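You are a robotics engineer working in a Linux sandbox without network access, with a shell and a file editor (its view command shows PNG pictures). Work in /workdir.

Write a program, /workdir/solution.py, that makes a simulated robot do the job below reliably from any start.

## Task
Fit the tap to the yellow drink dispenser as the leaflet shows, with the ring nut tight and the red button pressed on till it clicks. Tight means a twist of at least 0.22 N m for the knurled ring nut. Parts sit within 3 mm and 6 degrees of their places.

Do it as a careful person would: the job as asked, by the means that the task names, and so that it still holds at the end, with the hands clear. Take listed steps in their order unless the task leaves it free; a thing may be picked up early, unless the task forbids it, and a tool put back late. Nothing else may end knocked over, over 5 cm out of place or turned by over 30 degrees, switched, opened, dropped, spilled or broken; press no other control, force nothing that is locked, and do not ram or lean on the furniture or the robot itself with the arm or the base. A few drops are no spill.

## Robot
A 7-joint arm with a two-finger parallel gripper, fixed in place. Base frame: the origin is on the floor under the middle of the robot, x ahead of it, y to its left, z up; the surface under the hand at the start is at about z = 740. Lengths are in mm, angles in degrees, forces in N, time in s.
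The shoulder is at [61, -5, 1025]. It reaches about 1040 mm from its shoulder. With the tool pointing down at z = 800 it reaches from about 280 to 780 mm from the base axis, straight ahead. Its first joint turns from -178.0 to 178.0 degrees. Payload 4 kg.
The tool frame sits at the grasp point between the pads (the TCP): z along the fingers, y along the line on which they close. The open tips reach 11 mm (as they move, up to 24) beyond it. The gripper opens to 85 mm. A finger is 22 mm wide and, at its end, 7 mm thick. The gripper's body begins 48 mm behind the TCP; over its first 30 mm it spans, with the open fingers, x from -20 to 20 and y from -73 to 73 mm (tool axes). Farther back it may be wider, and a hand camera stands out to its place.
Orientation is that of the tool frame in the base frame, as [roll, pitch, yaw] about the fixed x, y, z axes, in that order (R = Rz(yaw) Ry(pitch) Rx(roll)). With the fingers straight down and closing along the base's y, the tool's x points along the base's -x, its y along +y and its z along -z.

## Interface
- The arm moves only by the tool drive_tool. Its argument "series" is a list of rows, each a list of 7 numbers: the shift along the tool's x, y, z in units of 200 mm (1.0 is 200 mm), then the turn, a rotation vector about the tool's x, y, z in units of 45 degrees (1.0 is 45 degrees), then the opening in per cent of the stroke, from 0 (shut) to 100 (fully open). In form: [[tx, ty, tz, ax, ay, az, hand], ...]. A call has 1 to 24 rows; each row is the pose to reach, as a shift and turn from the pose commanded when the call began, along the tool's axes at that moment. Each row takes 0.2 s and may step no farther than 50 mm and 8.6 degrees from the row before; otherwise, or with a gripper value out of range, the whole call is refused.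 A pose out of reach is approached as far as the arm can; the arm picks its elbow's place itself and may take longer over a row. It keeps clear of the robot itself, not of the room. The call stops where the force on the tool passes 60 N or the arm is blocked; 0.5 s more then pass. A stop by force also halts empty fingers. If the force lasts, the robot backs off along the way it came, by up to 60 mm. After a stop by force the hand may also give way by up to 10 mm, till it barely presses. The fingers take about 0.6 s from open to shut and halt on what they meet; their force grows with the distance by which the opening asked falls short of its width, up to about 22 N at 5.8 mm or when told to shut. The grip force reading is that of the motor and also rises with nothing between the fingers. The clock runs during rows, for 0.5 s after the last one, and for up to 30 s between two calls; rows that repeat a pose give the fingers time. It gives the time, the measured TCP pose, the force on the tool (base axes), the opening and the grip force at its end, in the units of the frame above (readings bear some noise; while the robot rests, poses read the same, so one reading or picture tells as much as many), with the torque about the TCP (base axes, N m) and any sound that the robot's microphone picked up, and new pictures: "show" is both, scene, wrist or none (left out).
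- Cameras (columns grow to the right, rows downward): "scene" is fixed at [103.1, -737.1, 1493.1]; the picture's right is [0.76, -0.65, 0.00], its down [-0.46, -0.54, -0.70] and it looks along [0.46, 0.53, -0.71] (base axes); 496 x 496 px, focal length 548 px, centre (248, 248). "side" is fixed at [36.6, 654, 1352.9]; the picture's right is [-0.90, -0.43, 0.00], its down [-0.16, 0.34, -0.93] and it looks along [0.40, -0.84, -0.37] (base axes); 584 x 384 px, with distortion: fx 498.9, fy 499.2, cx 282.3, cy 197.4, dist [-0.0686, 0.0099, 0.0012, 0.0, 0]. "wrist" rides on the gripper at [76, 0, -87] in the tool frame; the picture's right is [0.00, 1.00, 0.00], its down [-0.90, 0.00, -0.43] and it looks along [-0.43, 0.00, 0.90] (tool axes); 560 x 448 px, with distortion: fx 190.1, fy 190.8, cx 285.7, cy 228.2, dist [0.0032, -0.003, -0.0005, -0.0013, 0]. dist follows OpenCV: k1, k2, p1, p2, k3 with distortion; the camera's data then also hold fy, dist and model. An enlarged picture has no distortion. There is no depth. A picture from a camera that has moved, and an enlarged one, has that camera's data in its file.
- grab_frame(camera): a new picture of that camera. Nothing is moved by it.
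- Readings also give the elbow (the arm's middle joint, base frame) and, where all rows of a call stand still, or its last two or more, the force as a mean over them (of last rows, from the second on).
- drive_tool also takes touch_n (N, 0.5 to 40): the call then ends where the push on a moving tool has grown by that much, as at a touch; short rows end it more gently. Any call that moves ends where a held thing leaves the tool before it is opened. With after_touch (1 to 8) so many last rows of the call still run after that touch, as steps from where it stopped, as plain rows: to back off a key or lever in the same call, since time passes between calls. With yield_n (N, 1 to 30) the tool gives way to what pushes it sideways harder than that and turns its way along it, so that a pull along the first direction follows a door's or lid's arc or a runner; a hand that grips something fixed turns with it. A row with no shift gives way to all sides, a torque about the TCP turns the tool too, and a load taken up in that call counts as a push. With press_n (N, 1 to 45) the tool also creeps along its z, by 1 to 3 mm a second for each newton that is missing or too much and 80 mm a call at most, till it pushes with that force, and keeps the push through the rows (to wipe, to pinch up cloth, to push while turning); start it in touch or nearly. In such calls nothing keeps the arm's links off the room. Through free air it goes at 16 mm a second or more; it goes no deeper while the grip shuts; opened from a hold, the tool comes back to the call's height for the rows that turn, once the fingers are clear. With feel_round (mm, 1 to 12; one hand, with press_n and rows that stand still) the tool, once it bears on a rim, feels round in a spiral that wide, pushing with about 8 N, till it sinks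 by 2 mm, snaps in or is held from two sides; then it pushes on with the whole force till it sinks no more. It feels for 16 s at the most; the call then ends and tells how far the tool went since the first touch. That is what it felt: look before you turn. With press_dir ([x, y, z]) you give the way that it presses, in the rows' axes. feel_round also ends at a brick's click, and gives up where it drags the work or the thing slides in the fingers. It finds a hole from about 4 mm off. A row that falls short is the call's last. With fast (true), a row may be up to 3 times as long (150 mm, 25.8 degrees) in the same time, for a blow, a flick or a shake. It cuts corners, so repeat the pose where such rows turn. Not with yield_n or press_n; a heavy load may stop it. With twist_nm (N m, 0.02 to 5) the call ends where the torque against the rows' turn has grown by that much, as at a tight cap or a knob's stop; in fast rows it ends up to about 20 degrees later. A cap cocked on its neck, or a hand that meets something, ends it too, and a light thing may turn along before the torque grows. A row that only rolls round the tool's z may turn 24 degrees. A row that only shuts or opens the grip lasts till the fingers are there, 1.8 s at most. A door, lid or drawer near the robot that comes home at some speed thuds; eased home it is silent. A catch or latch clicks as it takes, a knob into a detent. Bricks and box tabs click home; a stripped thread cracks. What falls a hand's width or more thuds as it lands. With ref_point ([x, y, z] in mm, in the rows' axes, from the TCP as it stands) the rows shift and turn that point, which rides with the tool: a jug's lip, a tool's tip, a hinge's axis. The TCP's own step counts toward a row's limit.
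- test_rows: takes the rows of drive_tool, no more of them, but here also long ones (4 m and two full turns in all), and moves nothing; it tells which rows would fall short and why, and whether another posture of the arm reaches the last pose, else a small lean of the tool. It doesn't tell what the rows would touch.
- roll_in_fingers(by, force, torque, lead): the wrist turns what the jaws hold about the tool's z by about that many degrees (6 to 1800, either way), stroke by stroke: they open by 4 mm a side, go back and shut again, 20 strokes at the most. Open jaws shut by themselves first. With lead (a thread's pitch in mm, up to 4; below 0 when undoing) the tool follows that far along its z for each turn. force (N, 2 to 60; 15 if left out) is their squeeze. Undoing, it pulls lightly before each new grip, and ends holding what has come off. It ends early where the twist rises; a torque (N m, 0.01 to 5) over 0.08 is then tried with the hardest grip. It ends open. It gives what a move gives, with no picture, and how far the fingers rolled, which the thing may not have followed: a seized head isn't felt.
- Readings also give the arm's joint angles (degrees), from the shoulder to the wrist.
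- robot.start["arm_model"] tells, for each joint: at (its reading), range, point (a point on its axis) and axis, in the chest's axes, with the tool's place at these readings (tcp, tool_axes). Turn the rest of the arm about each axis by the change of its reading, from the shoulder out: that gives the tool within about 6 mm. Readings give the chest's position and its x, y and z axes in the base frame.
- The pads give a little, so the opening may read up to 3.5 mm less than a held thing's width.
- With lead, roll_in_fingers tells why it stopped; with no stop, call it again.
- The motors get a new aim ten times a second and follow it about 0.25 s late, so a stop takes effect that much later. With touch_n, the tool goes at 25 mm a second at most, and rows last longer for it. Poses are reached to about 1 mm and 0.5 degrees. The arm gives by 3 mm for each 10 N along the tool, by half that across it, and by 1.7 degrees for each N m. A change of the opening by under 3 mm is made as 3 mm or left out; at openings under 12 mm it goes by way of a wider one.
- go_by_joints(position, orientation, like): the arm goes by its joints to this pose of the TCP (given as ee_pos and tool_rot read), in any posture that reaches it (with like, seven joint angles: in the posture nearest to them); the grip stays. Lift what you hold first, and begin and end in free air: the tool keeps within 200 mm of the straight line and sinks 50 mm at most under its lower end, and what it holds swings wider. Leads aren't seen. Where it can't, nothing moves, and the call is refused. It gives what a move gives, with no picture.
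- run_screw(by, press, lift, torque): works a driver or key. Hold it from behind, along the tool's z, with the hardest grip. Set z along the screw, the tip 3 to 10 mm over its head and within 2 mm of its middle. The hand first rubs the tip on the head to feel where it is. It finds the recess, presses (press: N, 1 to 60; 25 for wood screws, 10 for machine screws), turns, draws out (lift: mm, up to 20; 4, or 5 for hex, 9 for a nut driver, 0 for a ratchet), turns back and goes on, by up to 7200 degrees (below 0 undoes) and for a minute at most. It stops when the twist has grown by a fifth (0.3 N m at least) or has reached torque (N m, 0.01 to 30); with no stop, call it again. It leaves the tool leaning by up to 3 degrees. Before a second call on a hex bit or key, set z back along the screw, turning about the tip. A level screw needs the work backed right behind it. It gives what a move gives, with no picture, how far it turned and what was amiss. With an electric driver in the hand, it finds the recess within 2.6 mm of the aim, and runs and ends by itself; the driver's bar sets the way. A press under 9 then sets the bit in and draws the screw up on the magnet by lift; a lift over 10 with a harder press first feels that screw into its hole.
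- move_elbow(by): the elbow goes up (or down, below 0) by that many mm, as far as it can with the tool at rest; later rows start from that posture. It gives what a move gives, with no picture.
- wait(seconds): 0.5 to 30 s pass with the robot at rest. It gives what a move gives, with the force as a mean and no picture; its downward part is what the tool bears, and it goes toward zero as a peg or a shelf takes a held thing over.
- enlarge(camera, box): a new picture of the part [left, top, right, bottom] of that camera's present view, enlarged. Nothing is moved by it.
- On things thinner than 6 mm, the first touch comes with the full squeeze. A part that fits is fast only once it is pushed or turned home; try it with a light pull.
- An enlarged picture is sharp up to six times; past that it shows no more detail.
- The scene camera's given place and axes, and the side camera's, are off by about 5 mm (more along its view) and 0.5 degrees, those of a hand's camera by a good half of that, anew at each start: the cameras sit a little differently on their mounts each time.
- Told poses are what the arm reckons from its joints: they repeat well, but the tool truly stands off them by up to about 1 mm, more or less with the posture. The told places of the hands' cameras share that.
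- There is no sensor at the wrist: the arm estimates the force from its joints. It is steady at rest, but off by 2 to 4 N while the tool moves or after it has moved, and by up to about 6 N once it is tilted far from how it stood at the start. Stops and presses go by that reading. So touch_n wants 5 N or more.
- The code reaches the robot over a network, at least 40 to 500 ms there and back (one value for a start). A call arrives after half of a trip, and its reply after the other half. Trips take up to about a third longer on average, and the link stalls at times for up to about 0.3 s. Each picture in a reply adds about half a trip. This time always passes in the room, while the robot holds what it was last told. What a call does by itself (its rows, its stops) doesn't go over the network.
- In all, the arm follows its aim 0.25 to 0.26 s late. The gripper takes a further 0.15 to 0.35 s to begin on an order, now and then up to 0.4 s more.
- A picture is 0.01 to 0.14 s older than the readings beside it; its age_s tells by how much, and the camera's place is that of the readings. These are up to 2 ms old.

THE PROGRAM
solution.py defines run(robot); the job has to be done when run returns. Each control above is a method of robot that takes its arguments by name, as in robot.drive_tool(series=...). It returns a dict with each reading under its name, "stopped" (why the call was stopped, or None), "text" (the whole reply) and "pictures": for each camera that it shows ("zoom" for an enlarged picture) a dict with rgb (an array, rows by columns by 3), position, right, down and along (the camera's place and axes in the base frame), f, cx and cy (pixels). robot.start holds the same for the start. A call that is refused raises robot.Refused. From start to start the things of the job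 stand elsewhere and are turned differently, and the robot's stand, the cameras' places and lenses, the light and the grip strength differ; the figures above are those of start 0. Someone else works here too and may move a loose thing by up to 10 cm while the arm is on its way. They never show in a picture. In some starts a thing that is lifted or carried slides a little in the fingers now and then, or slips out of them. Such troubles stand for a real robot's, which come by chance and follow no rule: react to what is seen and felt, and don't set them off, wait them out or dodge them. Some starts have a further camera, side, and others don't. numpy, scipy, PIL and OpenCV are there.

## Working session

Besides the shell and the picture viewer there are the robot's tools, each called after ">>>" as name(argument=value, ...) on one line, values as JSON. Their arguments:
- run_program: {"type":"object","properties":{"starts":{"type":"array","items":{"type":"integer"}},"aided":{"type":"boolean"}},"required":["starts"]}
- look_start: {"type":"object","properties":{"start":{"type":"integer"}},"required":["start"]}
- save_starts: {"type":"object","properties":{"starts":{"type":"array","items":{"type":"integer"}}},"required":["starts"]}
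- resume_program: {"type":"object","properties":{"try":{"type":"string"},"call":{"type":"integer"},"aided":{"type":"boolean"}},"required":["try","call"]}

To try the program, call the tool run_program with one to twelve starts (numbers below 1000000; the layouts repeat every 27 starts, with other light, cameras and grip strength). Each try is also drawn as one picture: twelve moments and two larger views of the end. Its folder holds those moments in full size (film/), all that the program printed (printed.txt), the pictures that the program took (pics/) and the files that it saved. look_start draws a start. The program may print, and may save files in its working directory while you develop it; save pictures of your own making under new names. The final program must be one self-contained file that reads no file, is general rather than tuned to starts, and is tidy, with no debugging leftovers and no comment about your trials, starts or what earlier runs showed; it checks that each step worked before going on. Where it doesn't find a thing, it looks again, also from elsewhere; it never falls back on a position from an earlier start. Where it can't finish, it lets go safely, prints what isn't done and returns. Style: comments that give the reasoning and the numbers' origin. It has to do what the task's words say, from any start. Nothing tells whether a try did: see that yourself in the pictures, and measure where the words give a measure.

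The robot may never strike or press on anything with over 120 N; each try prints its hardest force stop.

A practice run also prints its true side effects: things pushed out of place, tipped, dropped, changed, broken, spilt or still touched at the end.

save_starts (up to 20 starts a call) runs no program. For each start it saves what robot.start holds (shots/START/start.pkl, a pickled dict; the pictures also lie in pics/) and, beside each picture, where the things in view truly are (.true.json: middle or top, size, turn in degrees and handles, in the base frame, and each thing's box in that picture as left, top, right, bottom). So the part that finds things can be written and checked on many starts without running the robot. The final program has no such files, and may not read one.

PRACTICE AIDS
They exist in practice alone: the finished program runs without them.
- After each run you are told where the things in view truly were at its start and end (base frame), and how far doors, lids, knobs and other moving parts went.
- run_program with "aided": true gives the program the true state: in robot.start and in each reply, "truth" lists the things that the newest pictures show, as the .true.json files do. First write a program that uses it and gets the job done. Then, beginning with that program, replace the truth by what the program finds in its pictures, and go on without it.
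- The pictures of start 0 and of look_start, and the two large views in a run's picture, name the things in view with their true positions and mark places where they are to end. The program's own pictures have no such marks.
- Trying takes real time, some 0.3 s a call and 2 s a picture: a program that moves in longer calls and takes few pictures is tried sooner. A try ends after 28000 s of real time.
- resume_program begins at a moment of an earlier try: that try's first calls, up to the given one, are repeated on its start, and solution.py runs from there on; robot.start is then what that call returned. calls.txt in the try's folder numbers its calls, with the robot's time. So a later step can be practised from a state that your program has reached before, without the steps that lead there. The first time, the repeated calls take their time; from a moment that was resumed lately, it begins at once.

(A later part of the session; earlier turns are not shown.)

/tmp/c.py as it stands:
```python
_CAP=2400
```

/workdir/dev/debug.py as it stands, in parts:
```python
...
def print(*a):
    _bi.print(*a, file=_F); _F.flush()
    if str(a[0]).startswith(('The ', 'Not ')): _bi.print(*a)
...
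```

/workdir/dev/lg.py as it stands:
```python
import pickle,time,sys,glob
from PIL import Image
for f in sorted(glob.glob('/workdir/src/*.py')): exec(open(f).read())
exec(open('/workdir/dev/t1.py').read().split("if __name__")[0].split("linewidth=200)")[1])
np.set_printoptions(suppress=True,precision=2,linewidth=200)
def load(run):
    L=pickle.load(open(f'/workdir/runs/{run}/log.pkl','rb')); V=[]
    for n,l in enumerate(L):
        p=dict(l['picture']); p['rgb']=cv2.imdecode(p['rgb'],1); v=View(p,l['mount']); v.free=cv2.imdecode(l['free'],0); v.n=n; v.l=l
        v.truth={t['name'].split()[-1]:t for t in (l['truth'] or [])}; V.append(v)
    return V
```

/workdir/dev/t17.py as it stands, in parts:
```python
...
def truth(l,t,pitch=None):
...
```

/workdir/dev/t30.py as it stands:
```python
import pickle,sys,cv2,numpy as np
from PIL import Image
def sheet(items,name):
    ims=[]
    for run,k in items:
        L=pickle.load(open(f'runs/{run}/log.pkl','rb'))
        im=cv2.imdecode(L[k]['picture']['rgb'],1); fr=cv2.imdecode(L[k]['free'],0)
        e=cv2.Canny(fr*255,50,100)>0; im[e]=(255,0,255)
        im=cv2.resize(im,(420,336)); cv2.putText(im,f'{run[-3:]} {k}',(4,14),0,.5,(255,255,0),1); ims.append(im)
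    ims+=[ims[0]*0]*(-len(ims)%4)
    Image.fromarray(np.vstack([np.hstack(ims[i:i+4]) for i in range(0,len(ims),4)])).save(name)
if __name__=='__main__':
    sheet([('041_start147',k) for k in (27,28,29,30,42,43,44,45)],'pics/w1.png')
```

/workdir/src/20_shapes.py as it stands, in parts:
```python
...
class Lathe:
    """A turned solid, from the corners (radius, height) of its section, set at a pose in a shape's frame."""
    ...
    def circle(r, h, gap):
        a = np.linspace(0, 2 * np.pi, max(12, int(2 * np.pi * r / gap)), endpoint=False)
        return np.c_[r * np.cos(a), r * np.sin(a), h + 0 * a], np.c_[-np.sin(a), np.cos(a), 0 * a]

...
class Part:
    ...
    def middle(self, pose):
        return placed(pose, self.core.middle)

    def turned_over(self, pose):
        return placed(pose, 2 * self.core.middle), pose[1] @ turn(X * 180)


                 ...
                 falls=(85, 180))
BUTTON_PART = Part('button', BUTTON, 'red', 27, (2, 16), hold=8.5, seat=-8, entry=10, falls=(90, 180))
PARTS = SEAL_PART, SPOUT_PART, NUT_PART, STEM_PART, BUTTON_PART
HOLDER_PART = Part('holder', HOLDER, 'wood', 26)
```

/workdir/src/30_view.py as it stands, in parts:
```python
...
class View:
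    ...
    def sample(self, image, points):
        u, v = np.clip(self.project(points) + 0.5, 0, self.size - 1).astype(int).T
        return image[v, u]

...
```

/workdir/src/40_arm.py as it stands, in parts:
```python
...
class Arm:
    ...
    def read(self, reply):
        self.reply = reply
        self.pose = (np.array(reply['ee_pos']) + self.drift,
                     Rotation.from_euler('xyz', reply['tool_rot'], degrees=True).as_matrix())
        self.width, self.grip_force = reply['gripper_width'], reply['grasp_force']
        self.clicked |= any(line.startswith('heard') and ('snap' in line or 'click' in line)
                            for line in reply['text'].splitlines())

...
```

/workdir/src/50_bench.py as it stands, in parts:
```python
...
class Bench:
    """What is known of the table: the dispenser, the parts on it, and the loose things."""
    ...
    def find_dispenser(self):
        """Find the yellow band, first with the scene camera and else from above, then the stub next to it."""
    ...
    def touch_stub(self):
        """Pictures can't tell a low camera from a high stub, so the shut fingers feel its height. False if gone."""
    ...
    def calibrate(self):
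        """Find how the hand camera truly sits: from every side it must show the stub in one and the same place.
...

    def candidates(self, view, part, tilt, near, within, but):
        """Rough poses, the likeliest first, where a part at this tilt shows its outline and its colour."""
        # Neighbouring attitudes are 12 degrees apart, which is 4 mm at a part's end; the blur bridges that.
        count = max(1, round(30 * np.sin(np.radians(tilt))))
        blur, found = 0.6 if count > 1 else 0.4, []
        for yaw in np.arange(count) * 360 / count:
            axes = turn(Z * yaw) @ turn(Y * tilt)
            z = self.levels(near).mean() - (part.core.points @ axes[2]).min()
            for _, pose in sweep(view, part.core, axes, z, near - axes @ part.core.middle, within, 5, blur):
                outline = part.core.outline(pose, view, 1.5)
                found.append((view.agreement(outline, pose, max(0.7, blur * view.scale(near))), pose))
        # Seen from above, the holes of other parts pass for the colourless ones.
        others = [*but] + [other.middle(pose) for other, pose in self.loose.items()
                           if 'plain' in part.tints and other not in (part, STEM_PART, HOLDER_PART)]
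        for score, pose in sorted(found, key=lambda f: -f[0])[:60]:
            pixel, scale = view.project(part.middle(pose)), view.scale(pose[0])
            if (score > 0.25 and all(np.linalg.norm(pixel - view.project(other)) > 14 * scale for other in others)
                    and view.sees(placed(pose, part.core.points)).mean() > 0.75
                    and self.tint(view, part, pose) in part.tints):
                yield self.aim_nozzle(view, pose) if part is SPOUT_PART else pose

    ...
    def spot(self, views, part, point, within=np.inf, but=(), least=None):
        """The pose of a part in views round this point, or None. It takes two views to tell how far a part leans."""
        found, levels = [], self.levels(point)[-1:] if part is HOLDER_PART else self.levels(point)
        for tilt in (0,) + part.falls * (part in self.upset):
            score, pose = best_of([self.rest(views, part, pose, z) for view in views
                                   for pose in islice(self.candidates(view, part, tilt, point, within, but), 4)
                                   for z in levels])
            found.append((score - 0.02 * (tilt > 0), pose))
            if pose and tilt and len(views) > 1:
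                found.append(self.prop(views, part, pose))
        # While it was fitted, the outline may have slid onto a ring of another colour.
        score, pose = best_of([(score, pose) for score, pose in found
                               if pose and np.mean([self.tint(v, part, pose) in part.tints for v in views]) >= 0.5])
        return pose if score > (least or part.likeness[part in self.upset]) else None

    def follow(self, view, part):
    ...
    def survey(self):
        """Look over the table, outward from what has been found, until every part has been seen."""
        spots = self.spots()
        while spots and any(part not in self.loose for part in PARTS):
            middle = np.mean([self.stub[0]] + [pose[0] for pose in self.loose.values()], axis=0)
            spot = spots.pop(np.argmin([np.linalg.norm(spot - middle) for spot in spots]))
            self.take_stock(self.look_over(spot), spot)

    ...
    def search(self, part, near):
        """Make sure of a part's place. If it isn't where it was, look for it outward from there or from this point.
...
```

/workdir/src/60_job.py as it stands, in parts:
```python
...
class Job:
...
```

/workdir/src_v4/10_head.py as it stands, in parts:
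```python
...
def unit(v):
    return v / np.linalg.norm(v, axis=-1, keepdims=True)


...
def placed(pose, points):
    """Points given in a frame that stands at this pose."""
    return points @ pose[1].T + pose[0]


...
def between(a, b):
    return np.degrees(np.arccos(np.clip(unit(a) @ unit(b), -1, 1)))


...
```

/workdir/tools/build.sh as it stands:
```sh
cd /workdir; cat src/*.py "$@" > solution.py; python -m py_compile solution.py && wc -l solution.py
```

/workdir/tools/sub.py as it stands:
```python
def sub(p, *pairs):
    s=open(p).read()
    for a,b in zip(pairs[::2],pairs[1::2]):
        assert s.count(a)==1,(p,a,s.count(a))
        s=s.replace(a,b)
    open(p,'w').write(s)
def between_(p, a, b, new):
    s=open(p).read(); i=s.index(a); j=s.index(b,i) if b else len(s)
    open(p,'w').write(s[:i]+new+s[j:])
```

```bash
cd /workdir && python - <<'E'
exec(open('tools/sub.py').read())
sub('src/20_shapes.py', "seat=-8, entry=10, falls=(90, 180))", "seat=-8, entry=10,\n                   falls=(25, 90, 155, 180))")
E
cat > dev/t50.py <<'E'
exec(open('/workdir/dev/lg.py').read())
V=load('045_start172')
class A: pass
b=Bench(None); l=V[73].l; b.stub,b.top,b.white=l['bench']; b.upset={BUTTON_PART}
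for ks in ((73,74,75),(93,94,95),(137,138,139)):
    t=time.time()
    best0=best_of; last=[None]
    def best_of(f): last[0]=f; return best0(f)
    p=b.spot([V[k] for k in ks],BUTTON_PART,np.array([175,-674,756.]),25)
    print(ks,[(round(s,2),round(between(q[1][:,2],Z))) for s,q in sorted(last[0],key=lambda f:-f[0])], p and BUTTON_PART.middle(p), time.time()-t)
    best_of=best0
for k in (72,92,117,119,136):
    t=time.time(); p=b.spot([V[k]],BUTTON_PART,V[k].l['point'],least=0.42); print(k,p and (BUTTON_PART.middle(p),between(p[1][:,2],Z)),time.time()-t)
E
python dev/t50.py; cat dev/resume.py dev/restart.py; grep -n "" runs/045_start172/calls.txt | sed -n 310,330p | cut -c1-150
```

```text
(73, 74, 75) [(0.74, 149), (0.72, 28), (0.7, 25), (0.66, 155), (0.51, 0), (0.49, 180), (0.49, 177), (0.31, 90), (0.3, 95)] [ 174.38 -672.87  755.39] 33.2691330909729
(93, 94, 95) [(0.74, 149), (0.73, 28), (0.71, 25), (0.67, 155), (0.51, 0), (0.49, 176), (0.49, 180), (0.3, 90), (0.29, 98)] [ 174.49 -673.    756.02] 28.339026927947998
(137, 138, 139) [(0.74, 150), (0.72, 28), (0.69, 25), (0.66, 155), (0.51, 175), (0.5, 0), (0.49, 180), (0.29, 90), (0.28, 96)] [ 174.33 -672.94  755.78] 34.57140398025513
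72 (array([ 175.75, -673.85,  755.82]), np.float64(24.99999999999999)) 14.71217679977417
92 (array([ 177.79, -676.36,  751.61]), np.float64(0.0)) 14.614232063293457
117 None 14.657754898071289
119 (array([ 175.92, -674.3 ,  755.82]), np.float64(25.000000000000004)) 12.600818634033203
136 (array([ 179.02, -667.7 ,  755.82]), np.float64(25.000000000000004)) 10.758522033691406

_ON = globals().get('_ON', 1)
_ready = Job.get_ready
def _ready2(self):
    b = self.bench
    self.arm.opening = 85; self.rise(); 
    for p in PARTS[:_ON]: b.fitted[p] = p.seat
    b.find_dispenser(); assert b.touch_stub() and b.calibrate()
    for p in PARTS[:_ON]: b.loose[p] = (np.array([0, 0, 0.]), np.eye(3))
    b.survey()
    for p in PARTS[:_ON]: del b.loose[p]
    self.vacated = [np.array(v, float) for v in _VAC]
Job.get_ready = _ready2
_fp = Job.fit_part
def _fp2(self, part):
    if part in self.bench.fitted: return
    if PARTS.index(part) > _ON + globals().get('_MORE', 0): raise Trouble('enough')
    _fp(self, part)
Job.fit_part = _fp2
_dr = Job.drag; _N = [0]
def _dr2(self, pose):
    _N[0] += 1
    if _N[0] > globals().get('_DRAGS', 6): raise Trouble('enough drags')
    return _dr(self, pose)
Job.drag = _dr2

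_run3 = run
def run(robot):
    s = dict(robot.start); s.update(robot.drive_tool(series=[[0] * 6 + [100]] * 2, show='both'))
    s.setdefault('arm_model', dict(point=[_SH]))
    robot.start = s
    _run3(robot)
310:310 608.3 s drive_tool
311:311 609.9 s drive_tool
312:312 611.1 s drive_tool
313:313 611.4 s enlarge
314:314 614.9 s drive_tool
315:315 616.1 s drive_tool
316:316 618.1 s drive_tool
317:317 620.1 s drive_tool
318:318 620.4 s enlarge
319:319 622.1 s drive_tool
320:320 622.5 s enlarge
321:321 628.9 s drive_tool
322:322 630.1 s drive_tool
323:323 630.4 s enlarge
324:324 632.0 s drive_tool
325:325 632.3 s enlarge
326:326 639.6 s drive_tool
327:327 641.0 s drive_tool
328:328 641.3 s enlarge
329:329 655.6 s drive_tool
330:330 658.6 s drive_tool
```

```bash
cd /workdir && python - <<'E'
import sys; sys.path.insert(0,'dev')
from t30 import sheet
sheet([('045_start172',k) for k in (61,62,64,73,74,75,92,119)],'pics/b172.png')
E
```

```text
(no output)
```

View /workdir/pics/b172.png

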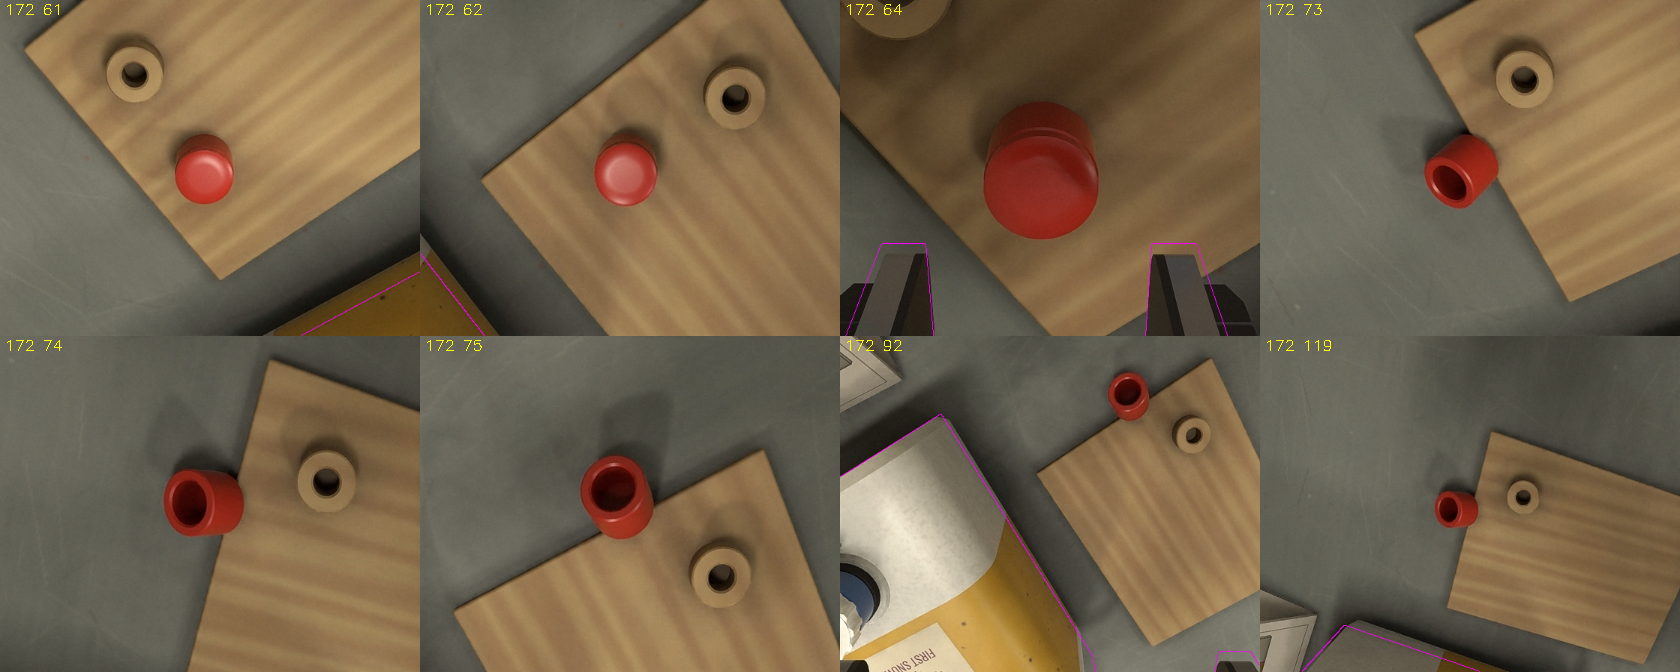

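```bash
cd /workdir && grep -H "spot \[[0-9]*, [0-9]*, [0-9]*\] button" runs/*/trace.txt | cut -c1-170 | awk '{print}' | grep -v " 0\.[0-4][0-9]@[0-9]*\[[^]]*\] 0\.[0-4]" | head -70; ls runs/*/log.pkl | wc -l
```

```text
runs/027_start41/trace.txt:    spot [81, 82, 83] button 0.92@0[ 320 -663  759] 0.77@180[ 320 -663  757] 0.74@180[ 320 -663  759]
runs/032_start56/trace.txt:    spot [70, 71, 72] button 0.70@90[ 553 -205  898] 0.69@89[ 553 -205  898] 0.39@0[ 554 -203  896]
runs/032_start56/trace.txt:    spot [77, 78, 79] button 0.87@180[ 452 -392  760] 0.84@177[ 452 -392  759] 0.77@0[ 452 -391  760]
runs/032_start56/trace.txt:    spot [83, 84, 85] button 0.67@91[ 437 -403  762] 0.67@90[ 437 -403  762] 0.56@0[ 435 -404  752]
runs/032_start56/trace.txt:    spot [89, 90, 91] button 0.89@0[ 435 -400  760] 0.80@179[ 435 -401  757] 0.78@180[ 435 -400  752]
runs/032_start63/trace.txt:    spot [75, 76, 77] button 0.85@180[ 644 -177  752] 0.83@178[ 644 -177  751] 0.73@0[ 643 -176  752]
runs/032_start63/trace.txt:    spot [81, 82, 83] button 0.65@90[ 382 -296  762] 0.63@89[ 382 -296  761] 0.42@0[ 379 -301  760]
runs/032_start63/trace.txt:    spot [87, 88, 89] button 0.84@0[ 387 -299  760] 0.74@178[ 387 -299  757] 0.67@180[ 387 -299  760]
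runs/032_start66/trace.txt:    spot [80, 81, 82] button 0.76@180[ 282 -516  753] 0.75@177[ 281 -516  753] 0.72@0[ 283 -516  753]
runs/032_start66/trace.txt:    spot [86, 87, 88] button 0.60@90[ 164 -617  763] 0.57@90[ 164 -617  763] 0.50@0[ 166 -617  761]
runs/032_start66/trace.txt:    spot [92, 93, 94] button 0.76@0[ 209 -549  761] 0.72@178[ 208 -549  759] 0.71@180[ 208 -549  761]
runs/032_start67/trace.txt:    spot [112, 113, 114] button 0.84@0[ 368 -326  896] 0.58@177[ 368 -326  894] 0.49@180[ 369 -325  896]
runs/033_start85/trace.txt:    spot [67, 68, 69] button 0.89@0[ 175 -602  760] 0.81@178[ 175 -602  757] 0.75@180[ 174 -602  760]
runs/035_start111/trace.txt:    spot [90, 91, 92] button 0.80@0[ 322 -440  895] 0.54@179[ 322 -440  894] 0.51@180[ 322 -440  895]
runs/035_start113/trace.txt:    spot [115, 116, 117] button 0.89@0[ 283 -599  896] 0.60@179[ 283 -599  894] 0.52@180[ 282 -599  896]
runs/035_start114/trace.txt:    spot [92, 93, 94] button 0.63@90[ 693 -322  753] 0.60@91[ 693 -322  753] 0.43@0[ 694 -323  751]
runs/035_start114/trace.txt:    spot [98, 99, 100] button 0.67@90[ 392 -382  761] 0.65@90[ 392 -382  762] 0.41@0[ 393 -381  759]
runs/035_start114/trace.txt:    spot [105, 106, 107] button 0.90@0[ 392 -379  759] 0.78@178[ 392 -380  757] 0.75@180[ 392 -380  759]
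runs/035_start116/trace.txt:    spot [109, 110, 111] button 0.80@0[ 311 -439  895] 0.56@178[ 312 -440  894] 0.54@180[ 312 -440  895]
runs/035_start116/trace.txt:    spot [120, 121, 122] button 0.86@0[ 311 -441  895] 0.58@178[ 311 -441  894] 0.53@180[ 312 -442  895]
runs/035_start117/trace.txt:    spot [93, 94, 95] button 0.69@90[ 492 -102  897] 0.64@90[ 492 -101  898] 0.39@177[ 494 -103  890]
runs/035_start117/trace.txt:    spot [99, 100, 101] button 0.90@0[ 383 -297  759] 0.76@180[ 383 -296  751] 0.76@180[ 383 -297  757]
runs/035_start118/trace.txt:    spot [102, 103, 104] button 0.83@0[ 291 -502  895] 0.55@178[ 291 -502  894] 0.48@180[ 290 -502  895]
runs/041_start136/trace.txt:    spot [163, 164, 165] button 0.89@0[ 432 -267  752] 0.79@177[ 433 -267  750] 0.77@180[ 433 -267  752]
runs/041_start137/trace.txt:    spot [136, 137, 138] button 0.92@0[ 515 -329  751] 0.78@178[ 515 -329  748] 0.74@180[ 515 -329  751]
126
```

```bash
cd /workdir && cat > dev/t51.py <<'E'
exec(open('/workdir/dev/lg.py').read())
import re,subprocess
lines=subprocess.run(r'grep -H "spot \[[0-9]*, [0-9]*, [0-9]*\] button" runs/*/trace.txt',shell=True,capture_output=True,text=True).stdout.splitlines()
cache={}
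def dark(view,pose):
    facing = unit(view.eye - pose[0]) @ pose[1][:, 2]
    z = 22 if facing > 0 else 0
    middle, rim = (view.sample(view.rgb, placed(pose, Lathe.circle(r, z, 2)[0]))[:, 0] for r in (5, 11.5))
    return facing, np.median(middle)/np.median(rim)
for ln in lines:
    run=ln.split('/')[1]; ks=eval(re.search(r'spot (\[.*?\])',ln).group(1)); m=re.search(r'button (\S+)@(\d+)\[(.*?)\]',ln)
    if float(m.group(1))<0.45: continue
    if run not in cache: cache={run:load(run)}
    V=cache[run]; vs=[V[k] for k in ks]; l=vs[0].l
    if 'bench' not in l: continue
    b=Bench(None); b.stub,b.top,b.white=l['bench']; b.upset={BUTTON_PART}
    tl=int(m.group(2)); BUTTON_PART.falls=(90,) if 60<tl<120 else (180,) if run!='045_start172' else (25,155)
    p=b.spot(vs,BUTTON_PART,np.array(m.group(3).split(),float),12)
    if not p: print(run,ks,None); continue
    print(run,ks,'tilt %.0f'%between(p[1][:,2],Z),'true',vs[0].truth.get('button',{}).get('tilt'),' '.join('%.2f:%.2f'%dark(v,p) for v in vs),'| flipped',' '.join('%.2f:%.2f'%dark(v,BUTTON_PART.turned_over(p)) for v in vs),flush=True)
E
OMP_NUM_THREADS=1 timeout 550 python dev/t51.py
```

```text
027_start41 [81, 82, 83] tilt 0 true 0 0.92:1.02 0.96:1.03 1.00:1.08 | flipped -0.91:1.01 -0.95:1.03 -1.00:1.08
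032_start56 [70, 71, 72] tilt 90 true 90 0.30:0.99 -0.09:0.59 -0.43:0.34 | flipped -0.23:1.04 0.18:0.98 0.49:0.31
032_start56 [77, 78, 79] tilt 180 true 180 -0.93:0.53 -0.93:0.34 -0.92:0.36 | flipped 0.93:0.55 0.94:0.34 0.93:0.42
032_start56 [83, 84, 85] tilt 90 true 90 -0.35:0.44 -0.25:0.50 0.01:0.94 | flipped 0.39:0.31 0.30:0.49 0.05:1.11
032_start56 [89, 90, 91] tilt 0 true 0 0.93:1.10 0.93:1.17 0.93:1.11 | flipped -0.93:1.10 -0.93:1.17 -0.92:1.12
032_start63 [75, 76, 77] tilt 180 true 180 -0.93:0.43 -0.95:0.38 -0.96:0.51 | flipped 0.93:0.41 0.95:0.38 0.96:0.52
032_start63 [81, 82, 83] tilt 90 true 90 -0.32:0.59 -0.31:0.59 -0.10:0.76 | flipped 0.37:0.61 0.36:0.56 0.15:1.00
032_start63 [87, 88, 89] tilt 0 true 0 0.93:1.07 0.93:1.11 0.93:1.05 | flipped -0.92:1.07 -0.93:1.11 -0.93:1.05
032_start66 [80, 81, 82] tilt 180 true 180 -0.93:0.48 -0.93:0.44 -0.93:0.46 | flipped 0.94:0.48 0.94:0.41 0.94:0.50
032_start66 [86, 87, 88] tilt 90 true 90 -0.33:0.62 -0.30:0.63 -0.08:0.85 | flipped 0.38:0.60 0.35:0.62 0.14:1.05
032_start66 [92, 93, 94] tilt 0 true 0 0.94:1.06 0.94:1.08 0.94:1.02 | flipped -0.93:1.05 -0.93:1.09 -0.93:1.02
032_start67 [112, 113, 114] tilt 0 true 0 0.86:1.02 0.86:1.03 0.86:1.02 | flipped -0.83:1.03 -0.83:1.06 -0.83:1.03
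033_start85 [67, 68, 69] tilt 0 true 0 0.93:1.06 0.94:1.14 0.96:1.09 | flipped -0.92:1.06 -0.94:1.13 -0.96:1.10
035_start111 [90, 91, 92] tilt 0 true 0 0.85:1.03 0.85:1.04 0.85:1.03 | flipped -0.83:1.02 -0.83:1.04 -0.83:1.03
035_start113 [115, 116, 117] tilt 0 true 0 0.86:1.01 0.86:1.05 0.93:1.14 | flipped -0.83:1.04 -0.84:1.03 -0.91:1.12
035_start114 [92, 93, 94] tilt 90 true 90 -0.00:1.07 0.01:1.28 0.13:1.02 | flipped 0.06:1.11 0.06:1.10 -0.07:0.96
035_start114 [98, 99, 100] tilt 90 true 90 0.39:1.03 0.33:0.98 0.08:1.03 | flipped -0.34:1.01 -0.27:0.99 -0.03:0.99
035_start114 [105, 106, 107] tilt 0 true 0 0.93:1.08 0.93:1.13 0.93:1.07 | flipped -0.93:1.10 -0.93:1.13 -0.93:1.07
035_start116 [109, 110, 111] tilt 0 true 0 0.86:1.04 0.86:0.98 0.86:1.01 | flipped -0.84:1.06 -0.83:0.97 -0.83:1.04
035_start116 [120, 121, 122] tilt 0 true 0 0.86:1.05 0.86:0.98 0.86:1.01 | flipped -0.84:1.05 -0.83:0.98 -0.83:1.03
035_start117 [93, 94, 95] tilt 90 true 90 0.07:1.02 0.42:0.90 0.55:0.97 | flipped 0.02:1.03 -0.35:0.98 -0.49:0.95
035_start117 [99, 100, 101] tilt 0 true 0 0.93:1.10 0.93:1.18 0.93:1.08 | flipped -0.93:1.09 -0.93:1.15 -0.93:1.07
035_start118 [102, 103, 104] tilt 0 true 0 0.86:1.02 0.86:1.02 0.86:1.02 | flipped -0.84:1.04 -0.84:1.04 -0.84:1.01
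041_start136 [163, 164, 165] tilt 0 true 0 0.94:1.11 0.94:1.19 0.94:1.13 | flipped -0.93:1.10 -0.93:1.21 -0.93:1.10
041_start137 [136, 137, 138] tilt 0 true 0 0.93:1.07 0.94:1.13 0.94:1.05 | flipped -0.93:1.07 -0.93:1.16 -0.93:1.05
045_start172 [73, 74, 75] tilt 149 true 150 -0.64:0.41 -0.78:0.40 -0.90:0.35 | flipped 0.67:0.41 0.80:0.41 0.91:0.35
045_start172 [93, 94, 95] tilt 149 true 150 -0.65:0.41 -0.79:0.43 -0.91:0.37 | flipped 0.68:0.41 0.81:0.43 0.92:0.37
045_start172 [120, 121, 122] tilt 149 true 150 -0.64:0.42 -0.77:0.42 -0.90:0.35 | flipped 0.67:0.41 0.80:0.42 0.91:0.34
045_start172 [137, 138, 139] tilt 150 true 150 -0.66:0.44 -0.80:0.42 -0.91:0.40 | flipped 0.69:0.40 0.82:0.41 0.92:0.36
```

```bash
cd /workdir && python - <<'E'
exec(open('tools/sub.py').read())
sub('src/50_bench.py', '''    def candidates(self, view, part, tilt, near, within, but):
''', '''    def aim_dome(self, views, pose):
        """A button's pose, turned over if need be. Its outline is much the same either way, but the middle of its
        dome is as bright as the rim or more, and its hollow only 0.35 to 0.6 as bright."""
        votes = 0
        for view in views:
            facing = unit(view.eye - pose[0]) @ pose[1][:, 2]
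            middle, rim = (np.median(view.sample(view.rgb, placed(pose, Lathe.circle(r, 22 * (facing > 0), 2)[0]))[:, 0])
                           for r in (5, 11.5))
            votes += (middle / (rim + 1) - 0.78) * facing * (abs(facing) > 0.22)
        return pose if votes >= 0 else BUTTON_PART.turned_over(pose)

    def candidates(self, view, part, tilt, near, within, but):
''',
'''        return pose if score > (least or part.likeness[part in self.upset]) else None
''','''        if score <= (least or part.likeness[part in self.upset]):
            return None
        return self.aim_dome(views, pose) if part is BUTTON_PART and part in self.upset else pose
''')
sub('src/50_bench.py','''            middle, rim = (np.median(view.sample(view.rgb, placed(pose, Lathe.circle(r, 22 * (facing > 0), 2)[0]))[:, 0])
                           for r in (5, 11.5))
''','''            circles = [placed(pose, Lathe.circle(r, 22 * (facing > 0), 2)[0]) for r in (5, 11.5)]
            middle, rim = (np.median(view.sample(view.rgb[..., 0], circle)) for circle in circles)
''')
sub('dev/resume.py','''_dr = Job.drag; _N = [0]''','''_dr = Job.push; _N = [0]''','Job.drag = _dr2','Job.push = _dr2')
E
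(echo; echo "_VAC=[(93,-520,748),(129,-568,748),(38,-692,740),(3,-659,740),(165,-622,748)]; _DRAGS=5; _SH=[60,0,0]; _ON=4; _CAP=1500"; cat dev/resume.py dev/debug.py dev/restart.py) > /tmp/x.py; sh tools/build.sh /tmp/x.py; sed -n 40,75p src/50_bench.py >/dev/null; sed -n 75,125p src/50_bench.py
```

```text
1757 solution.py
            for _, self.stub in sorted(found, key=lambda f: -f[0])[:2]:
                if self.measure_stub(arm.look(self.stub[0], 130), within=10):
                    return
        raise Trouble('the dispenser is not to be seen')

    def measure_stub(self, view, within=6):
        """Bring the stub's pose up to date from this view. False if it isn't near where it was."""
        tap = Shape(*self.tap_solids())
        # The fitted parts help to find the stub, but they have play on it, so the stub alone is measured.
        bare = tap if STEM_PART in self.fitted else Shape(tap.solids[0], hidden_by=tap.solids[1:])
        score, pose = best_of([fit([view], bare, start, (X, Y), blurs=(0.3, 0.13))
                               for _, start in sweep(view, tap, self.stub[1], self.top, self.stub[0], within)])
        if score < 0.4:
            return False
        # The band's edge is square to the ribs and much longer than they are, so it tells the heading best.
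        edge = np.array([(BAND[1], y, DECK) for y in np.arange(-46, 47)])
        edge = edge[view.sees(placed(pose, edge))]
        outline, blur = (edge, np.tile(Y, (len(edge), 1))), max(0.7, 0.4 * view.scale(pose[0]))
        turned = max([(pose[0], turn(Z * angle) @ pose[1]) for angle in np.arange(-25, 25, 0.25)],
                     key=lambda p: view.agreement(outline, p, blur, sharp=True))
        self.stub = turned if view.agreement(outline, turned, blur) > 0.4 else pose
        return True

    def on_stub(self, views, part):
        """The pose of a part that all these views show on the stub, home or not, or None."""
        found = []
        for height in np.arange(part.seat, part.entry + 3, 4):
            shape = Shape(*part.core.solids, hidden_by=[solid.moved(-height) for solid in self.tap_solids()])
            _, pose = fit(views, shape, raised(self.stub, height), (X, Y, Z * 2), blurs=(1.0, 0.5, 0.25))
            if np.linalg.norm((pose[0] - self.stub[0])[:2]) < 2.5 and abs(pose[0][2] - self.top - height) < 3:
                found.append((min(view.agreement(shape.outline(pose, view, 1), pose, 0.25 * view.scale(pose[0]))
                                  for view in views), pose))
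        score, pose = best_of(found)
        if score > 0.5:  # 0.65 to 0.9 if it is there, and under 0.4 if not
            return self.aim_nozzle(views[-1], pose) if part is SPOUT_PART else pose
        return None

    def sight(self, view):
        """Where a view shows the bare stub's top, along the camera's own axes, or None."""
        place, axes = self.stub
        # So long as the camera's error isn't known, the stub may seem 10 mm too high or too low.
        starts = [start for off in (-7, 0, 7) for _, start in sweep(view, STUB, axes, self.top + off, place, 14)]
        shifts = free_shifts(view, place)
        score, pose = best_of([fit([view], STUB, start, shifts, blurs=(0.3, 0.13)) for start in starts])
        return (pose[0] - view.eye) @ view.axes if score > 0.45 else None

    def touch_stub(self):
        """Pictures can't tell a low camera from a high stub, so the shut fingers feel its height. False if gone."""
        arm = self.arm
        arm.opening = 60
        arm.move((self.stub[0] + Z * 45, pointing_down(heading(self.stub[0] - arm.shoulder))))
```

```bash
cd /workdir && grep "< calibrate" runs/045_start172/trace.txt; python - <<'E'
import pickle
L=pickle.load(open('runs/045_start172/log.pkl','rb')); l=L[73]; print(l['mount'].tolist(), l['bench'][1], l['bench'][2].tolist())
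open('/tmp/cal.py','w').write(f"_CAL=({l['mount'].tolist()}, {float(l['bench'][1])}, {l['bench'][2].tolist()})\n")
exec(open('tools/sub.py').read())
sub('dev/resume.py',"    b.find_dispenser(); assert b.touch_stub() and b.calibrate()\n","    if '_CAL' in globals(): self.arm.mount, b.top, b.white = np.array(_CAL[0]), _CAL[1], np.array(_CAL[2])\n    b.find_dispenser(); assert '_CAL' in globals() or b.touch_stub() and b.calibrate()\n",
"    b.survey()\n","    if '_CAL' not in globals(): b.survey()\n")
E
(echo; cat /tmp/cal.py; echo "_VAC=[(93,-520,748),(129,-568,748),(38,-692,740),(3,-659,740),(165,-622,748)]; _DRAGS=5; _SH=[60,0,0]; _ON=4; _CAP=1500"; cat dev/resume.py dev/debug.py dev/restart.py) > /tmp/x.py; sh tools/build.sh /tmp/x.py
```

```text
  < calibrate True [ 321.48 -551.62  940.13] -48.0 [ 2.07 -0.64 -2.03 -0.1   0.03  0.01]
[2.0734720426582256, -0.6447160346640425, -2.0290744595952614, -0.1019151097696547, 0.02995414471558678, 0.009767877734688126] 940.1333074973171 [1.0526316165924072, 1.0, 0.8664319515228271]
1759 solution.py
```

>>> resume_program(try="045_start172", call=327, aided=true)

```text
start 172: the program ran to its end; ended at 1184 s after 162 calls; force stops 0; side effects: none; picture: runs/046_start172/film.png
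truly, at the start (base frame, mm): drink dispenser middle [265.0, -489.0, 840.0], turned -48.0 degrees; tap seal middle [93.0, -520.0, 752.0], turned -135.0 degrees; tap spout middle [119.0, -578.0, 758.0], turned -135.0 degrees; valve stem middle [38.0, -692.0, 760.0], turned -136.0 degrees; knurled ring nut middle [3.0, -659.0, 747.0], turned -46.0 degrees; tap button middle [165.0, -622.0, 759.0], turned 172.0 degrees; tap parts board middle [109.0, -590.0, 752.0], turned -135.0 degrees
truly, at the end (base frame, mm): drink dispenser middle [266.0, -488.0, 840.0], turned -49.0 degrees; tap seal middle [321.0, -553.0, 891.0], turned -4.0 degrees; tap spout middle [330.0, -564.0, 905.0], turned -50.0 degrees; valve stem middle [322.0, -553.0, 930.0], turned 159.0 degrees; knurled ring nut middle [321.0, -553.0, 922.0], turned 83.0 degrees; tap button middle [321.0, -553.0, 945.0], turned 111.0 degrees; tap parts board middle [109.0, -590.0, 752.0], turned -135.0 degrees; dispenser leaflet middle [563.0, -605.0, 873.0], turned -144.0 degrees
truly, parts that move: brown mailer right front ear turns from 90 (shut) to 0 (open) degrees: -0 at the start, -0 to -0 on the way, -0 at the end; brown mailer front wall turns from 90 (shut) to 0 (open) degrees: 0 at the start, 0 to 0 on the way, 0 at the end; brown mailer left front ear turns from 90 (shut) to 0 (open) degrees: -0 at the start, -0 to -0 on the way, -0 at the end
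The tap is fitted.
| | | | pick place! set_down pick place! set_down pick place! set_down ok
END real 416 s, 161 calls, 39 looks
```

```bash
cd /workdir && cat tools/drops.sh; (echo; echo "_CAP=2500; _DROPS=['seal','spout','ring nut','valve stem','button']; _WHEN=(3,9)") > /tmp/c.py; sh tools/build.sh /tmp/c.py dev/debug.py
```

```text
# usage: drops.sh "['seal', 'button']" [when]
cd /workdir; (echo; echo "_DROPS = $1"; [ -n "$2" ] && echo "_WHEN = $2"; cat dev/debug.py) > /tmp/x.py; sh tools/build.sh /tmp/x.py
1725 solution.py
```

>>> run_program(starts=[175,176,189,190,191,192,193,194,195,196], aided=true)

```text
start 175: the program ran to its end; ended at 1243 s after 532 calls; force stops 0; side effects: none; picture: runs/047_start175/film.png
truly, at the start (base frame, mm): drink dispenser middle [328.0, -333.0, 840.0], turned -156.0 degrees; tap seal middle [95.0, -444.0, 752.0], turned -136.0 degrees; tap spout middle [121.0, -502.0, 758.0], turned -136.0 degrees; valve stem middle [62.0, -665.0, 760.0], turned -135.0 degrees; knurled ring nut middle [18.0, -625.0, 747.0], turned 124.0 degrees; tap button middle [180.0, -532.0, 759.0], turned -136.0 degrees
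truly, at the end (base frame, mm): drink dispenser middle [268.0, -309.0, 840.0], turned -163.0 degrees; tap seal middle [185.0, -334.0, 891.0], turned 78.0 degrees; tap spout middle [173.0, -338.0, 905.0], turned -164.0 degrees; valve stem middle [215.0, -462.0, 760.0], turned 127.0 degrees; knurled ring nut middle [186.0, -333.0, 922.0], turned -46.0 degrees; tap button middle [180.0, -532.0, 759.0], turned -136.0 degrees; tap parts board middle [111.0, -515.0, 752.0], turned -136.0 degrees; dispenser leaflet middle [471.0, -653.0, 873.0], turned -125.0 degrees
pick DROP(z982 [227, -339, 888] t1) place! on_stub! ok pick DROP(z984 [230, -346, 894] t0) place! on_stub! ok pick DROP(z977 [243, -304, 891] t180) place! on_stub! pick place on_stub retake place! set_down pick place! set_down ok pick DROP(z1014 [215, -462, 760] t0) place! on_stub!
CAP END real 2537 s, 520 calls, 131 looks

start 176: the program ran to its end; ended at 1097 s after 450 calls; force stops 0; side effects: tap nut is still touched; picture: runs/047_start176/film.png
truly, at the start (base frame, mm): drink dispenser middle [437.0, -488.0, 840.0], turned -118.0 degrees; tap seal middle [199.0, -555.0, 752.0], turned -135.0 degrees; tap spout middle [146.0, -606.0, 758.0], turned 149.0 degrees; valve stem middle [100.0, -704.0, 760.0], turned 7.0 degrees; knurled ring nut middle [160.0, -786.0, 747.0], turned -68.0 degrees; tap button middle [270.0, -662.0, 759.0], turned -59.0 degrees
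truly, at the end (base frame, mm): drink dispenser middle [437.0, -488.0, 840.0], turned -118.0 degrees; tap seal middle [397.0, -564.0, 891.0], turned -71.0 degrees; tap spout middle [391.0, -577.0, 905.0], turned -118.0 degrees; valve stem middle [100.0, -704.0, 760.0], turned 7.0 degrees; knurled ring nut middle [397.0, -563.0, 922.0], turned -165.0 degrees; tap button middle [270.0, -662.0, 759.0], turned -59.0 degrees; tap parts board middle [216.0, -626.0, 752.0], turned -135.0 degrees; dispenser leaflet middle [511.0, -815.0, 873.0], turned -124.0 degrees; brown mailer front wall middle [367.0, -417.0, 521.0], turned to 0.0 degrees (shut 90.0, open 0.0)
truly, parts that move: brown mailer front wall turns from 90 (shut) to 0 (open) degrees: 0 at the start, 0 to 0 on the way, 0 at the end
pick DROP(z976 [431, -512, 888] t0) place! on_stub! ok pick DROP(z982 [428, -496, 894] t0) place! on_stub! ok pick DROP(z984 [374, -729, 747] t180) place! pick place on_stub retake place! set_down pick place! set_down pick place on_stub
CAP END real 2501 s, 441 calls, 98 looks

start 189: the program ran to its end; ended at 862 s after 229 calls; force stops 0; side effects: none; picture: runs/047_start189/film.png
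truly, at the start (base frame, mm): drink dispenser middle [531.0, -186.0, 840.0], turned -47.0 degrees; tap seal middle [434.0, -384.0, 752.0], turned 113.0 degrees; tap spout middle [493.0, -424.0, 758.0], turned -90.0 degrees; valve stem middle [438.0, -569.0, 760.0], turned -109.0 degrees; knurled ring nut middle [496.0, -561.0, 747.0], turned 153.0 degrees; tap button middle [555.0, -402.0, 759.0], turned -90.0 degrees
truly, at the end (base frame, mm): drink dispenser middle [531.0, -186.0, 840.0], turned -47.0 degrees; tap seal middle [589.0, -248.0, 891.0], turned -167.0 degrees; tap spout middle [483.0, -355.0, 752.0], turned -50.0 degrees; valve stem middle [438.0, -569.0, 760.0], turned -109.0 degrees; knurled ring nut middle [496.0, -561.0, 747.0], turned 153.0 degrees; tap button middle [555.0, -402.0, 759.0], turned -90.0 degrees; tap parts board middle [495.0, -440.0, 752.0], turned -90.0 degrees; dispenser leaflet middle [819.0, -319.0, 873.0], turned -97.0 degrees
pick DROP(z979 [489, -296, 744] t180) place! on_stub! ok pick place! on_stub! pick! pick! pick!
CAP END real 2521 s, 226 calls, 80 looks

start 190: the program ran to its end; ended at 921 s after 300 calls; force stops 0; side effects: none; picture: runs/047_start190/film.png
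truly, at the start (base frame, mm): drink dispenser middle [287.0, -403.0, 840.0], turned 119.0 degrees; tap seal middle [100.0, -521.0, 752.0], turned -133.0 degrees; tap spout middle [129.0, -578.0, 758.0], turned -133.0 degrees; valve stem middle [-25.0, -644.0, 760.0], turned -115.0 degrees; knurled ring nut middle [26.0, -706.0, 747.0], turned -168.0 degrees; tap button middle [167.0, -611.0, 759.0], turned 141.0 degrees; tap parts board middle [119.0, -591.0, 752.0], turned -133.0 degrees
truly, at the end (base frame, mm): drink dispenser middle [287.0, -403.0, 840.0], turned 119.0 degrees; tap seal middle [245.0, -328.0, 891.0], turned 13.0 degrees; tap spout middle [239.0, -317.0, 905.0], turned 119.0 degrees; valve stem middle [-25.0, -644.0, 760.0], turned -115.0 degrees; knurled ring nut middle [101.0, -512.0, 766.0], turned 80.0 degrees; tap button middle [167.0, -611.0, 759.0], turned 141.0 degrees; tap parts board middle [119.0, -591.0, 752.0], turned -133.0 degrees; dispenser leaflet middle [420.0, -740.0, 873.0], turned -146.0 degrees
truly, parts that move: brown mailer front wall turns from 90 (shut) to 0 (open) degrees: 0 at the start, 0 to 0 on the way, 0 at the end; brown mailer right front ear turns from 90 (shut) to 0 (open) degrees: -0 at the start, -0 to -0 on the way, -0 at the end; brown mailer left front ear turns from 90 (shut) to 0 (open) degrees: -0 at the start, -0 to -0 on the way, -0 at the end
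pick! pick DROP(z976 [245, -390, 888] t0) place! on_stub! ok pick DROP(z983 [200, -423, 750] t180) place! push! pick! ok pick DROP(z982 [66, -652, 753] t158) place! pick place on_stub retake place! set_down
CAP END real 2538 s, 291 calls, 87 looks

start 191: the program ran to its end; ended at 1121 s after 472 calls; force stops 0; side effects: none; picture: runs/047_start191/film.png
truly, at the start (base frame, mm): drink dispenser middle [521.0, -163.0, 840.0], turned -80.0 degrees; tap seal middle [433.0, -402.0, 752.0], turned -90.0 degrees; tap spout middle [493.0, -424.0, 758.0], turned -90.0 degrees; valve stem middle [520.0, -545.0, 760.0], turned -39.0 degrees; knurled ring nut middle [453.0, -513.0, 755.0], turned 93.0 degrees; tap button middle [564.0, -435.0, 759.0], turned 8.0 degrees
truly, at the end (base frame, mm): drink dispenser middle [528.0, -165.0, 840.0], turned -84.0 degrees; tap seal middle [537.0, -250.0, 891.0], turned 170.0 degrees; tap spout middle [538.0, -264.0, 905.0], turned -84.0 degrees; valve stem middle [690.0, -389.0, 747.0], turned -19.0 degrees; knurled ring nut middle [537.0, -249.0, 922.0], turned 159.0 degrees; tap button middle [564.0, -435.0, 759.0], turned 8.0 degrees; tap parts board middle [495.0, -440.0, 752.0], turned -90.0 degrees; dispenser leaflet middle [794.0, -205.0, 873.0], turned -83.0 degrees
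pick! pick DROP(z975 [532, -216, 890] t6) place! on_stub! pick place! on_stub! ok pick DROP(z979 [519, -164, 894] t180) place! on_stub! ok pick DROP(z983 [528, -206, 891] t0) place! on_stub! ok pick DROP(z1014 [690, -389, 747] t85) place! on_stub!
CAP END real 2511 s, 460 calls, 118 looks

start 192: the program ran to its end; ended at 1139 s after 418 calls; force stops 0; side effects: none; picture: runs/047_start192/film.png
truly, at the start (base frame, mm): drink dispenser middle [345.0, -409.0, 840.0], turned -133.0 degrees; tap seal middle [105.0, -617.0, 752.0], turned -133.0 degrees; tap spout middle [184.0, -576.0, 758.0], turned 38.0 degrees; valve stem middle [31.0, -719.0, 760.0], turned 68.0 degrees; knurled ring nut middle [87.0, -752.0, 747.0], turned 36.0 degrees; tap button middle [214.0, -641.0, 759.0], turned -135.0 degrees
truly, at the end (base frame, mm): drink dispenser middle [347.0, -412.0, 840.0], turned -135.0 degrees; tap seal middle [287.0, -473.0, 891.0], turned -92.0 degrees; tap spout middle [277.0, -482.0, 905.0], turned -136.0 degrees; valve stem middle [57.0, -756.0, 747.0], turned -44.0 degrees; knurled ring nut middle [287.0, -472.0, 922.0], turned 11.0 degrees; tap button middle [214.0, -642.0, 759.0], turned -135.0 degrees; tap parts board middle [145.0, -626.0, 752.0], turned -135.0 degrees
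truly, parts that move: brown mailer front wall turns from 90 (shut) to 0 (open) degrees: 0 at the start, 0 to 0 on the way, 0 at the end; brown mailer right outer wall turns from 90 (shut) to 0 (open) degrees: -0 at the start, -0 to -0 on the way, -0 at the end; brown mailer left front ear turns from 90 (shut) to 0 (open) degrees: -0 at the start, -0 to -0 on the way, -0 at the end; brown mailer left outer wall turns from 90 (shut) to 0 (open) degrees: -0 at the start, -0 to -0 on the way, -0 at the end; brown mailer left inner wall turns from 90 (shut) to 0 (open) degrees: 0 at the start, 0 to 0 on the way, 0 at the end
pick DROP(z942 [106, -617, 752] t0) place! ok pick DROP(z984 [244, -539, 750] t0) place! on_stub! push! pick! ok pick DROP(z861 [37, -799, 747] t0) place! ok pick DROP(z1013 [57, -756, 747] t85) place!
CAP END real 2546 s, 406 calls, 93 looks

start 193: the program ran to its end; ended at 1306 s after 533 calls; force stops 0; side effects: none; picture: runs/047_start193/film.png
truly, at the start (base frame, mm): drink dispenser middle [319.0, -415.0, 840.0], turned -76.0 degrees; tap seal middle [140.0, -538.0, 752.0], turned -137.0 degrees; tap spout middle [165.0, -597.0, 758.0], turned -137.0 degrees; valve stem middle [76.0, -689.0, 760.0], turned 27.0 degrees; knurled ring nut middle [82.0, -767.0, 747.0], turned -33.0 degrees; tap button middle [224.0, -626.0, 759.0], turned -137.0 degrees
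truly, at the end (base frame, mm): drink dispenser middle [321.0, -416.0, 840.0], turned -77.0 degrees; tap seal middle [340.0, -500.0, 891.0], turned 145.0 degrees; tap spout middle [343.0, -512.0, 905.0], turned -77.0 degrees; valve stem middle [340.0, -500.0, 930.0], turned -48.0 degrees; knurled ring nut middle [340.0, -499.0, 922.0], turned 140.0 degrees; tap button middle [340.0, -499.0, 944.0], turned -61.0 degrees; tap parts board middle [155.0, -609.0, 752.0], turned -137.0 degrees; dispenser leaflet middle [439.0, -754.0, 873.0], turned -147.0 degrees
truly, parts that move: brown mailer right front ear turns from 90 (shut) to 0 (open) degrees: -0 at the start, -0 to -0 on the way, -0 at the end; brown mailer right inner wall turns from 90 (shut) to 0 (open) degrees: 0 at the start, 0 to 0 on the way, 0 at the end; brown mailer right wall top turns from 90 (shut) to 0 (open) degrees: 0 at the start, 0 to 0 on the way, 0 at the end; brown mailer right outer wall turns from 90 (shut) to 0 (open) degrees: -0 at the start, -0 to -0 on the way, -0 at the end; brown mailer front wall turns from 90 (shut) to 0 (open) degrees: 0 at the start, 0 to 0 on the way, 0 at the end; brown mailer left front ear turns from 90 (shut) to 0 (open) degrees: -0 at the start, -0 to -0 on the way, -0 at the end; brown mailer left outer wall turns from 90 (shut) to 0 (open) degrees: -0 at the start, -0 to -0 on the way, -0 at the end; brown mailer left wall top turns from 90 (shut) to 0 (open) degrees: 0 at the start, 0 to 0 on the way, 0 at the end
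The tap is fitted.
pick DROP(z975 [334, -467, 890] t6) place! on_stub! ok pick DROP(z986 [330, -427, 894] t0) place! on_stub! ok pick DROP(z984 [314, -467, 891] t0) place! on_stub! ok pick DROP(z1007 [334, -469, 904] t0) place! on_stub! ok pick DROP(z999 [247, -602, 759] t0) place! ok
CAP END real 2507 s, 518 calls, 130 looks

start 194: the program ran to its end; ended at 800 s after 250 calls; force stops 0; side effects: none; picture: runs/047_start194/film.png
truly, at the start (base frame, mm): drink dispenser middle [322.0, -486.0, 840.0], turned -89.0 degrees; tap seal middle [107.0, -590.0, 752.0], turned -136.0 degrees; tap spout middle [133.0, -648.0, 758.0], turned -136.0 degrees; valve stem middle [74.0, -766.0, 760.0], turned 31.0 degrees; knurled ring nut middle [3.0, -709.0, 747.0], turned -90.0 degrees; tap button middle [191.0, -678.0, 759.0], turned -136.0 degrees; tap parts board middle [123.0, -661.0, 752.0], turned -136.0 degrees
truly, at the end (base frame, mm): drink dispenser middle [403.0, -463.0, 840.0], turned -87.0 degrees; tap seal middle [407.0, -548.0, 891.0], turned -43.0 degrees; tap spout middle [409.0, -561.0, 905.0], turned -85.0 degrees; valve stem middle [74.0, -766.0, 760.0], turned 31.0 degrees; knurled ring nut middle [304.0, -707.0, 747.0], turned 127.0 degrees; tap button middle [191.0, -678.0, 759.0], turned -136.0 degrees; dispenser leaflet middle [486.0, -754.0, 873.0], turned -133.0 degrees; tap parts board middle [122.0, -660.0, 752.0], turned -136.0 degrees
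pick DROP(z974 [408, -520, 890] t7) place! on_stub! ok pick DROP(z974 [409, -561, 905] t0) place! on_stub | pick place! on_stub! pick place! on_stub!
CAP END real 2544 s, 244 calls, 88 looks

start 195: the program ran to its end; ended at 1292 s after 492 calls; force stops 0; side effects: none; picture: runs/047_start195/film.png
truly, at the start (base frame, mm): drink dispenser middle [526.0, -170.0, 840.0], turned -128.0 degrees; tap seal middle [394.0, -384.0, 752.0], turned -88.0 degrees; tap spout middle [455.0, -403.0, 758.0], turned -88.0 degrees; valve stem middle [419.0, -548.0, 760.0], turned -129.0 degrees; knurled ring nut middle [489.0, -552.0, 747.0], turned 100.0 degrees; tap button middle [514.0, -415.0, 759.0], turned 77.0 degrees
truly, at the end (base frame, mm): drink dispenser middle [526.0, -171.0, 840.0], turned -128.0 degrees; tap seal middle [473.0, -239.0, 891.0], turned 121.0 degrees; tap spout middle [466.0, -249.0, 905.0], turned -129.0 degrees; valve stem middle [474.0, -238.0, 930.0], turned 66.0 degrees; knurled ring nut middle [474.0, -238.0, 922.0], turned 3.0 degrees; tap button middle [506.0, -197.0, 896.0], turned -123.0 degrees; dispenser leaflet middle [818.0, -219.0, 873.0], turned -86.0 degrees; tap parts board middle [458.0, -419.0, 752.0], turned -88.0 degrees
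pick DROP(z982 [504, -220, 890] t6) place! on_stub! ok pick DROP(z985 [523, -236, 894] t0) place! on_stub! ok pick DROP(z983 [527, -399, 766] t47) place! ok pick DROP(z1013 [469, -423, 755] t85) place! pick place! set_down ok pick DROP(z991 [506, -197, 896] t180) place! on_stub!
CAP END real 2519 s, 477 calls, 121 looks

start 196: the program ran to its end; ended at 1136 s after 477 calls; force stops 0; side effects: none; picture: runs/047_start196/film.png
truly, at the start (base frame, mm): drink dispenser middle [258.0, -404.0, 840.0], turned -105.0 degrees; tap seal middle [21.0, -516.0, 752.0], turned -136.0 degrees; tap spout middle [47.0, -575.0, 758.0], turned -136.0 degrees; valve stem middle [-11.0, -695.0, 760.0], turned 13.0 degrees; knurled ring nut middle [-14.0, -623.0, 755.0], turned 144.0 degrees; tap button middle [105.0, -605.0, 759.0], turned -136.0 degrees
truly, at the end (base frame, mm): drink dispenser middle [262.0, -405.0, 840.0], turned -107.0 degrees; tap seal middle [237.0, -487.0, 891.0], turned 113.0 degrees; tap spout middle [232.0, -501.0, 905.0], turned -108.0 degrees; valve stem middle [236.0, -487.0, 930.0], turned 84.0 degrees; knurled ring nut middle [237.0, -487.0, 922.0], turned -166.0 degrees; tap button middle [105.0, -605.0, 759.0], turned -136.0 degrees; tap parts board middle [37.0, -587.0, 752.0], turned -136.0 degrees; dispenser leaflet middle [338.0, -739.0, 873.0], turned -144.0 degrees
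pick DROP(z974 [242, -456, 890] t6) place! on_stub! ok pick DROP(z984 [100, -535, 755] t9) place! ok pick DROP(z984 [84, -578, 755] t0) place! ok pick DROP(z1006 [245, -456, 904] t0) place! on_stub! pick! on_stub! ok
CAP END real 2515 s, 465 calls, 117 looks
```

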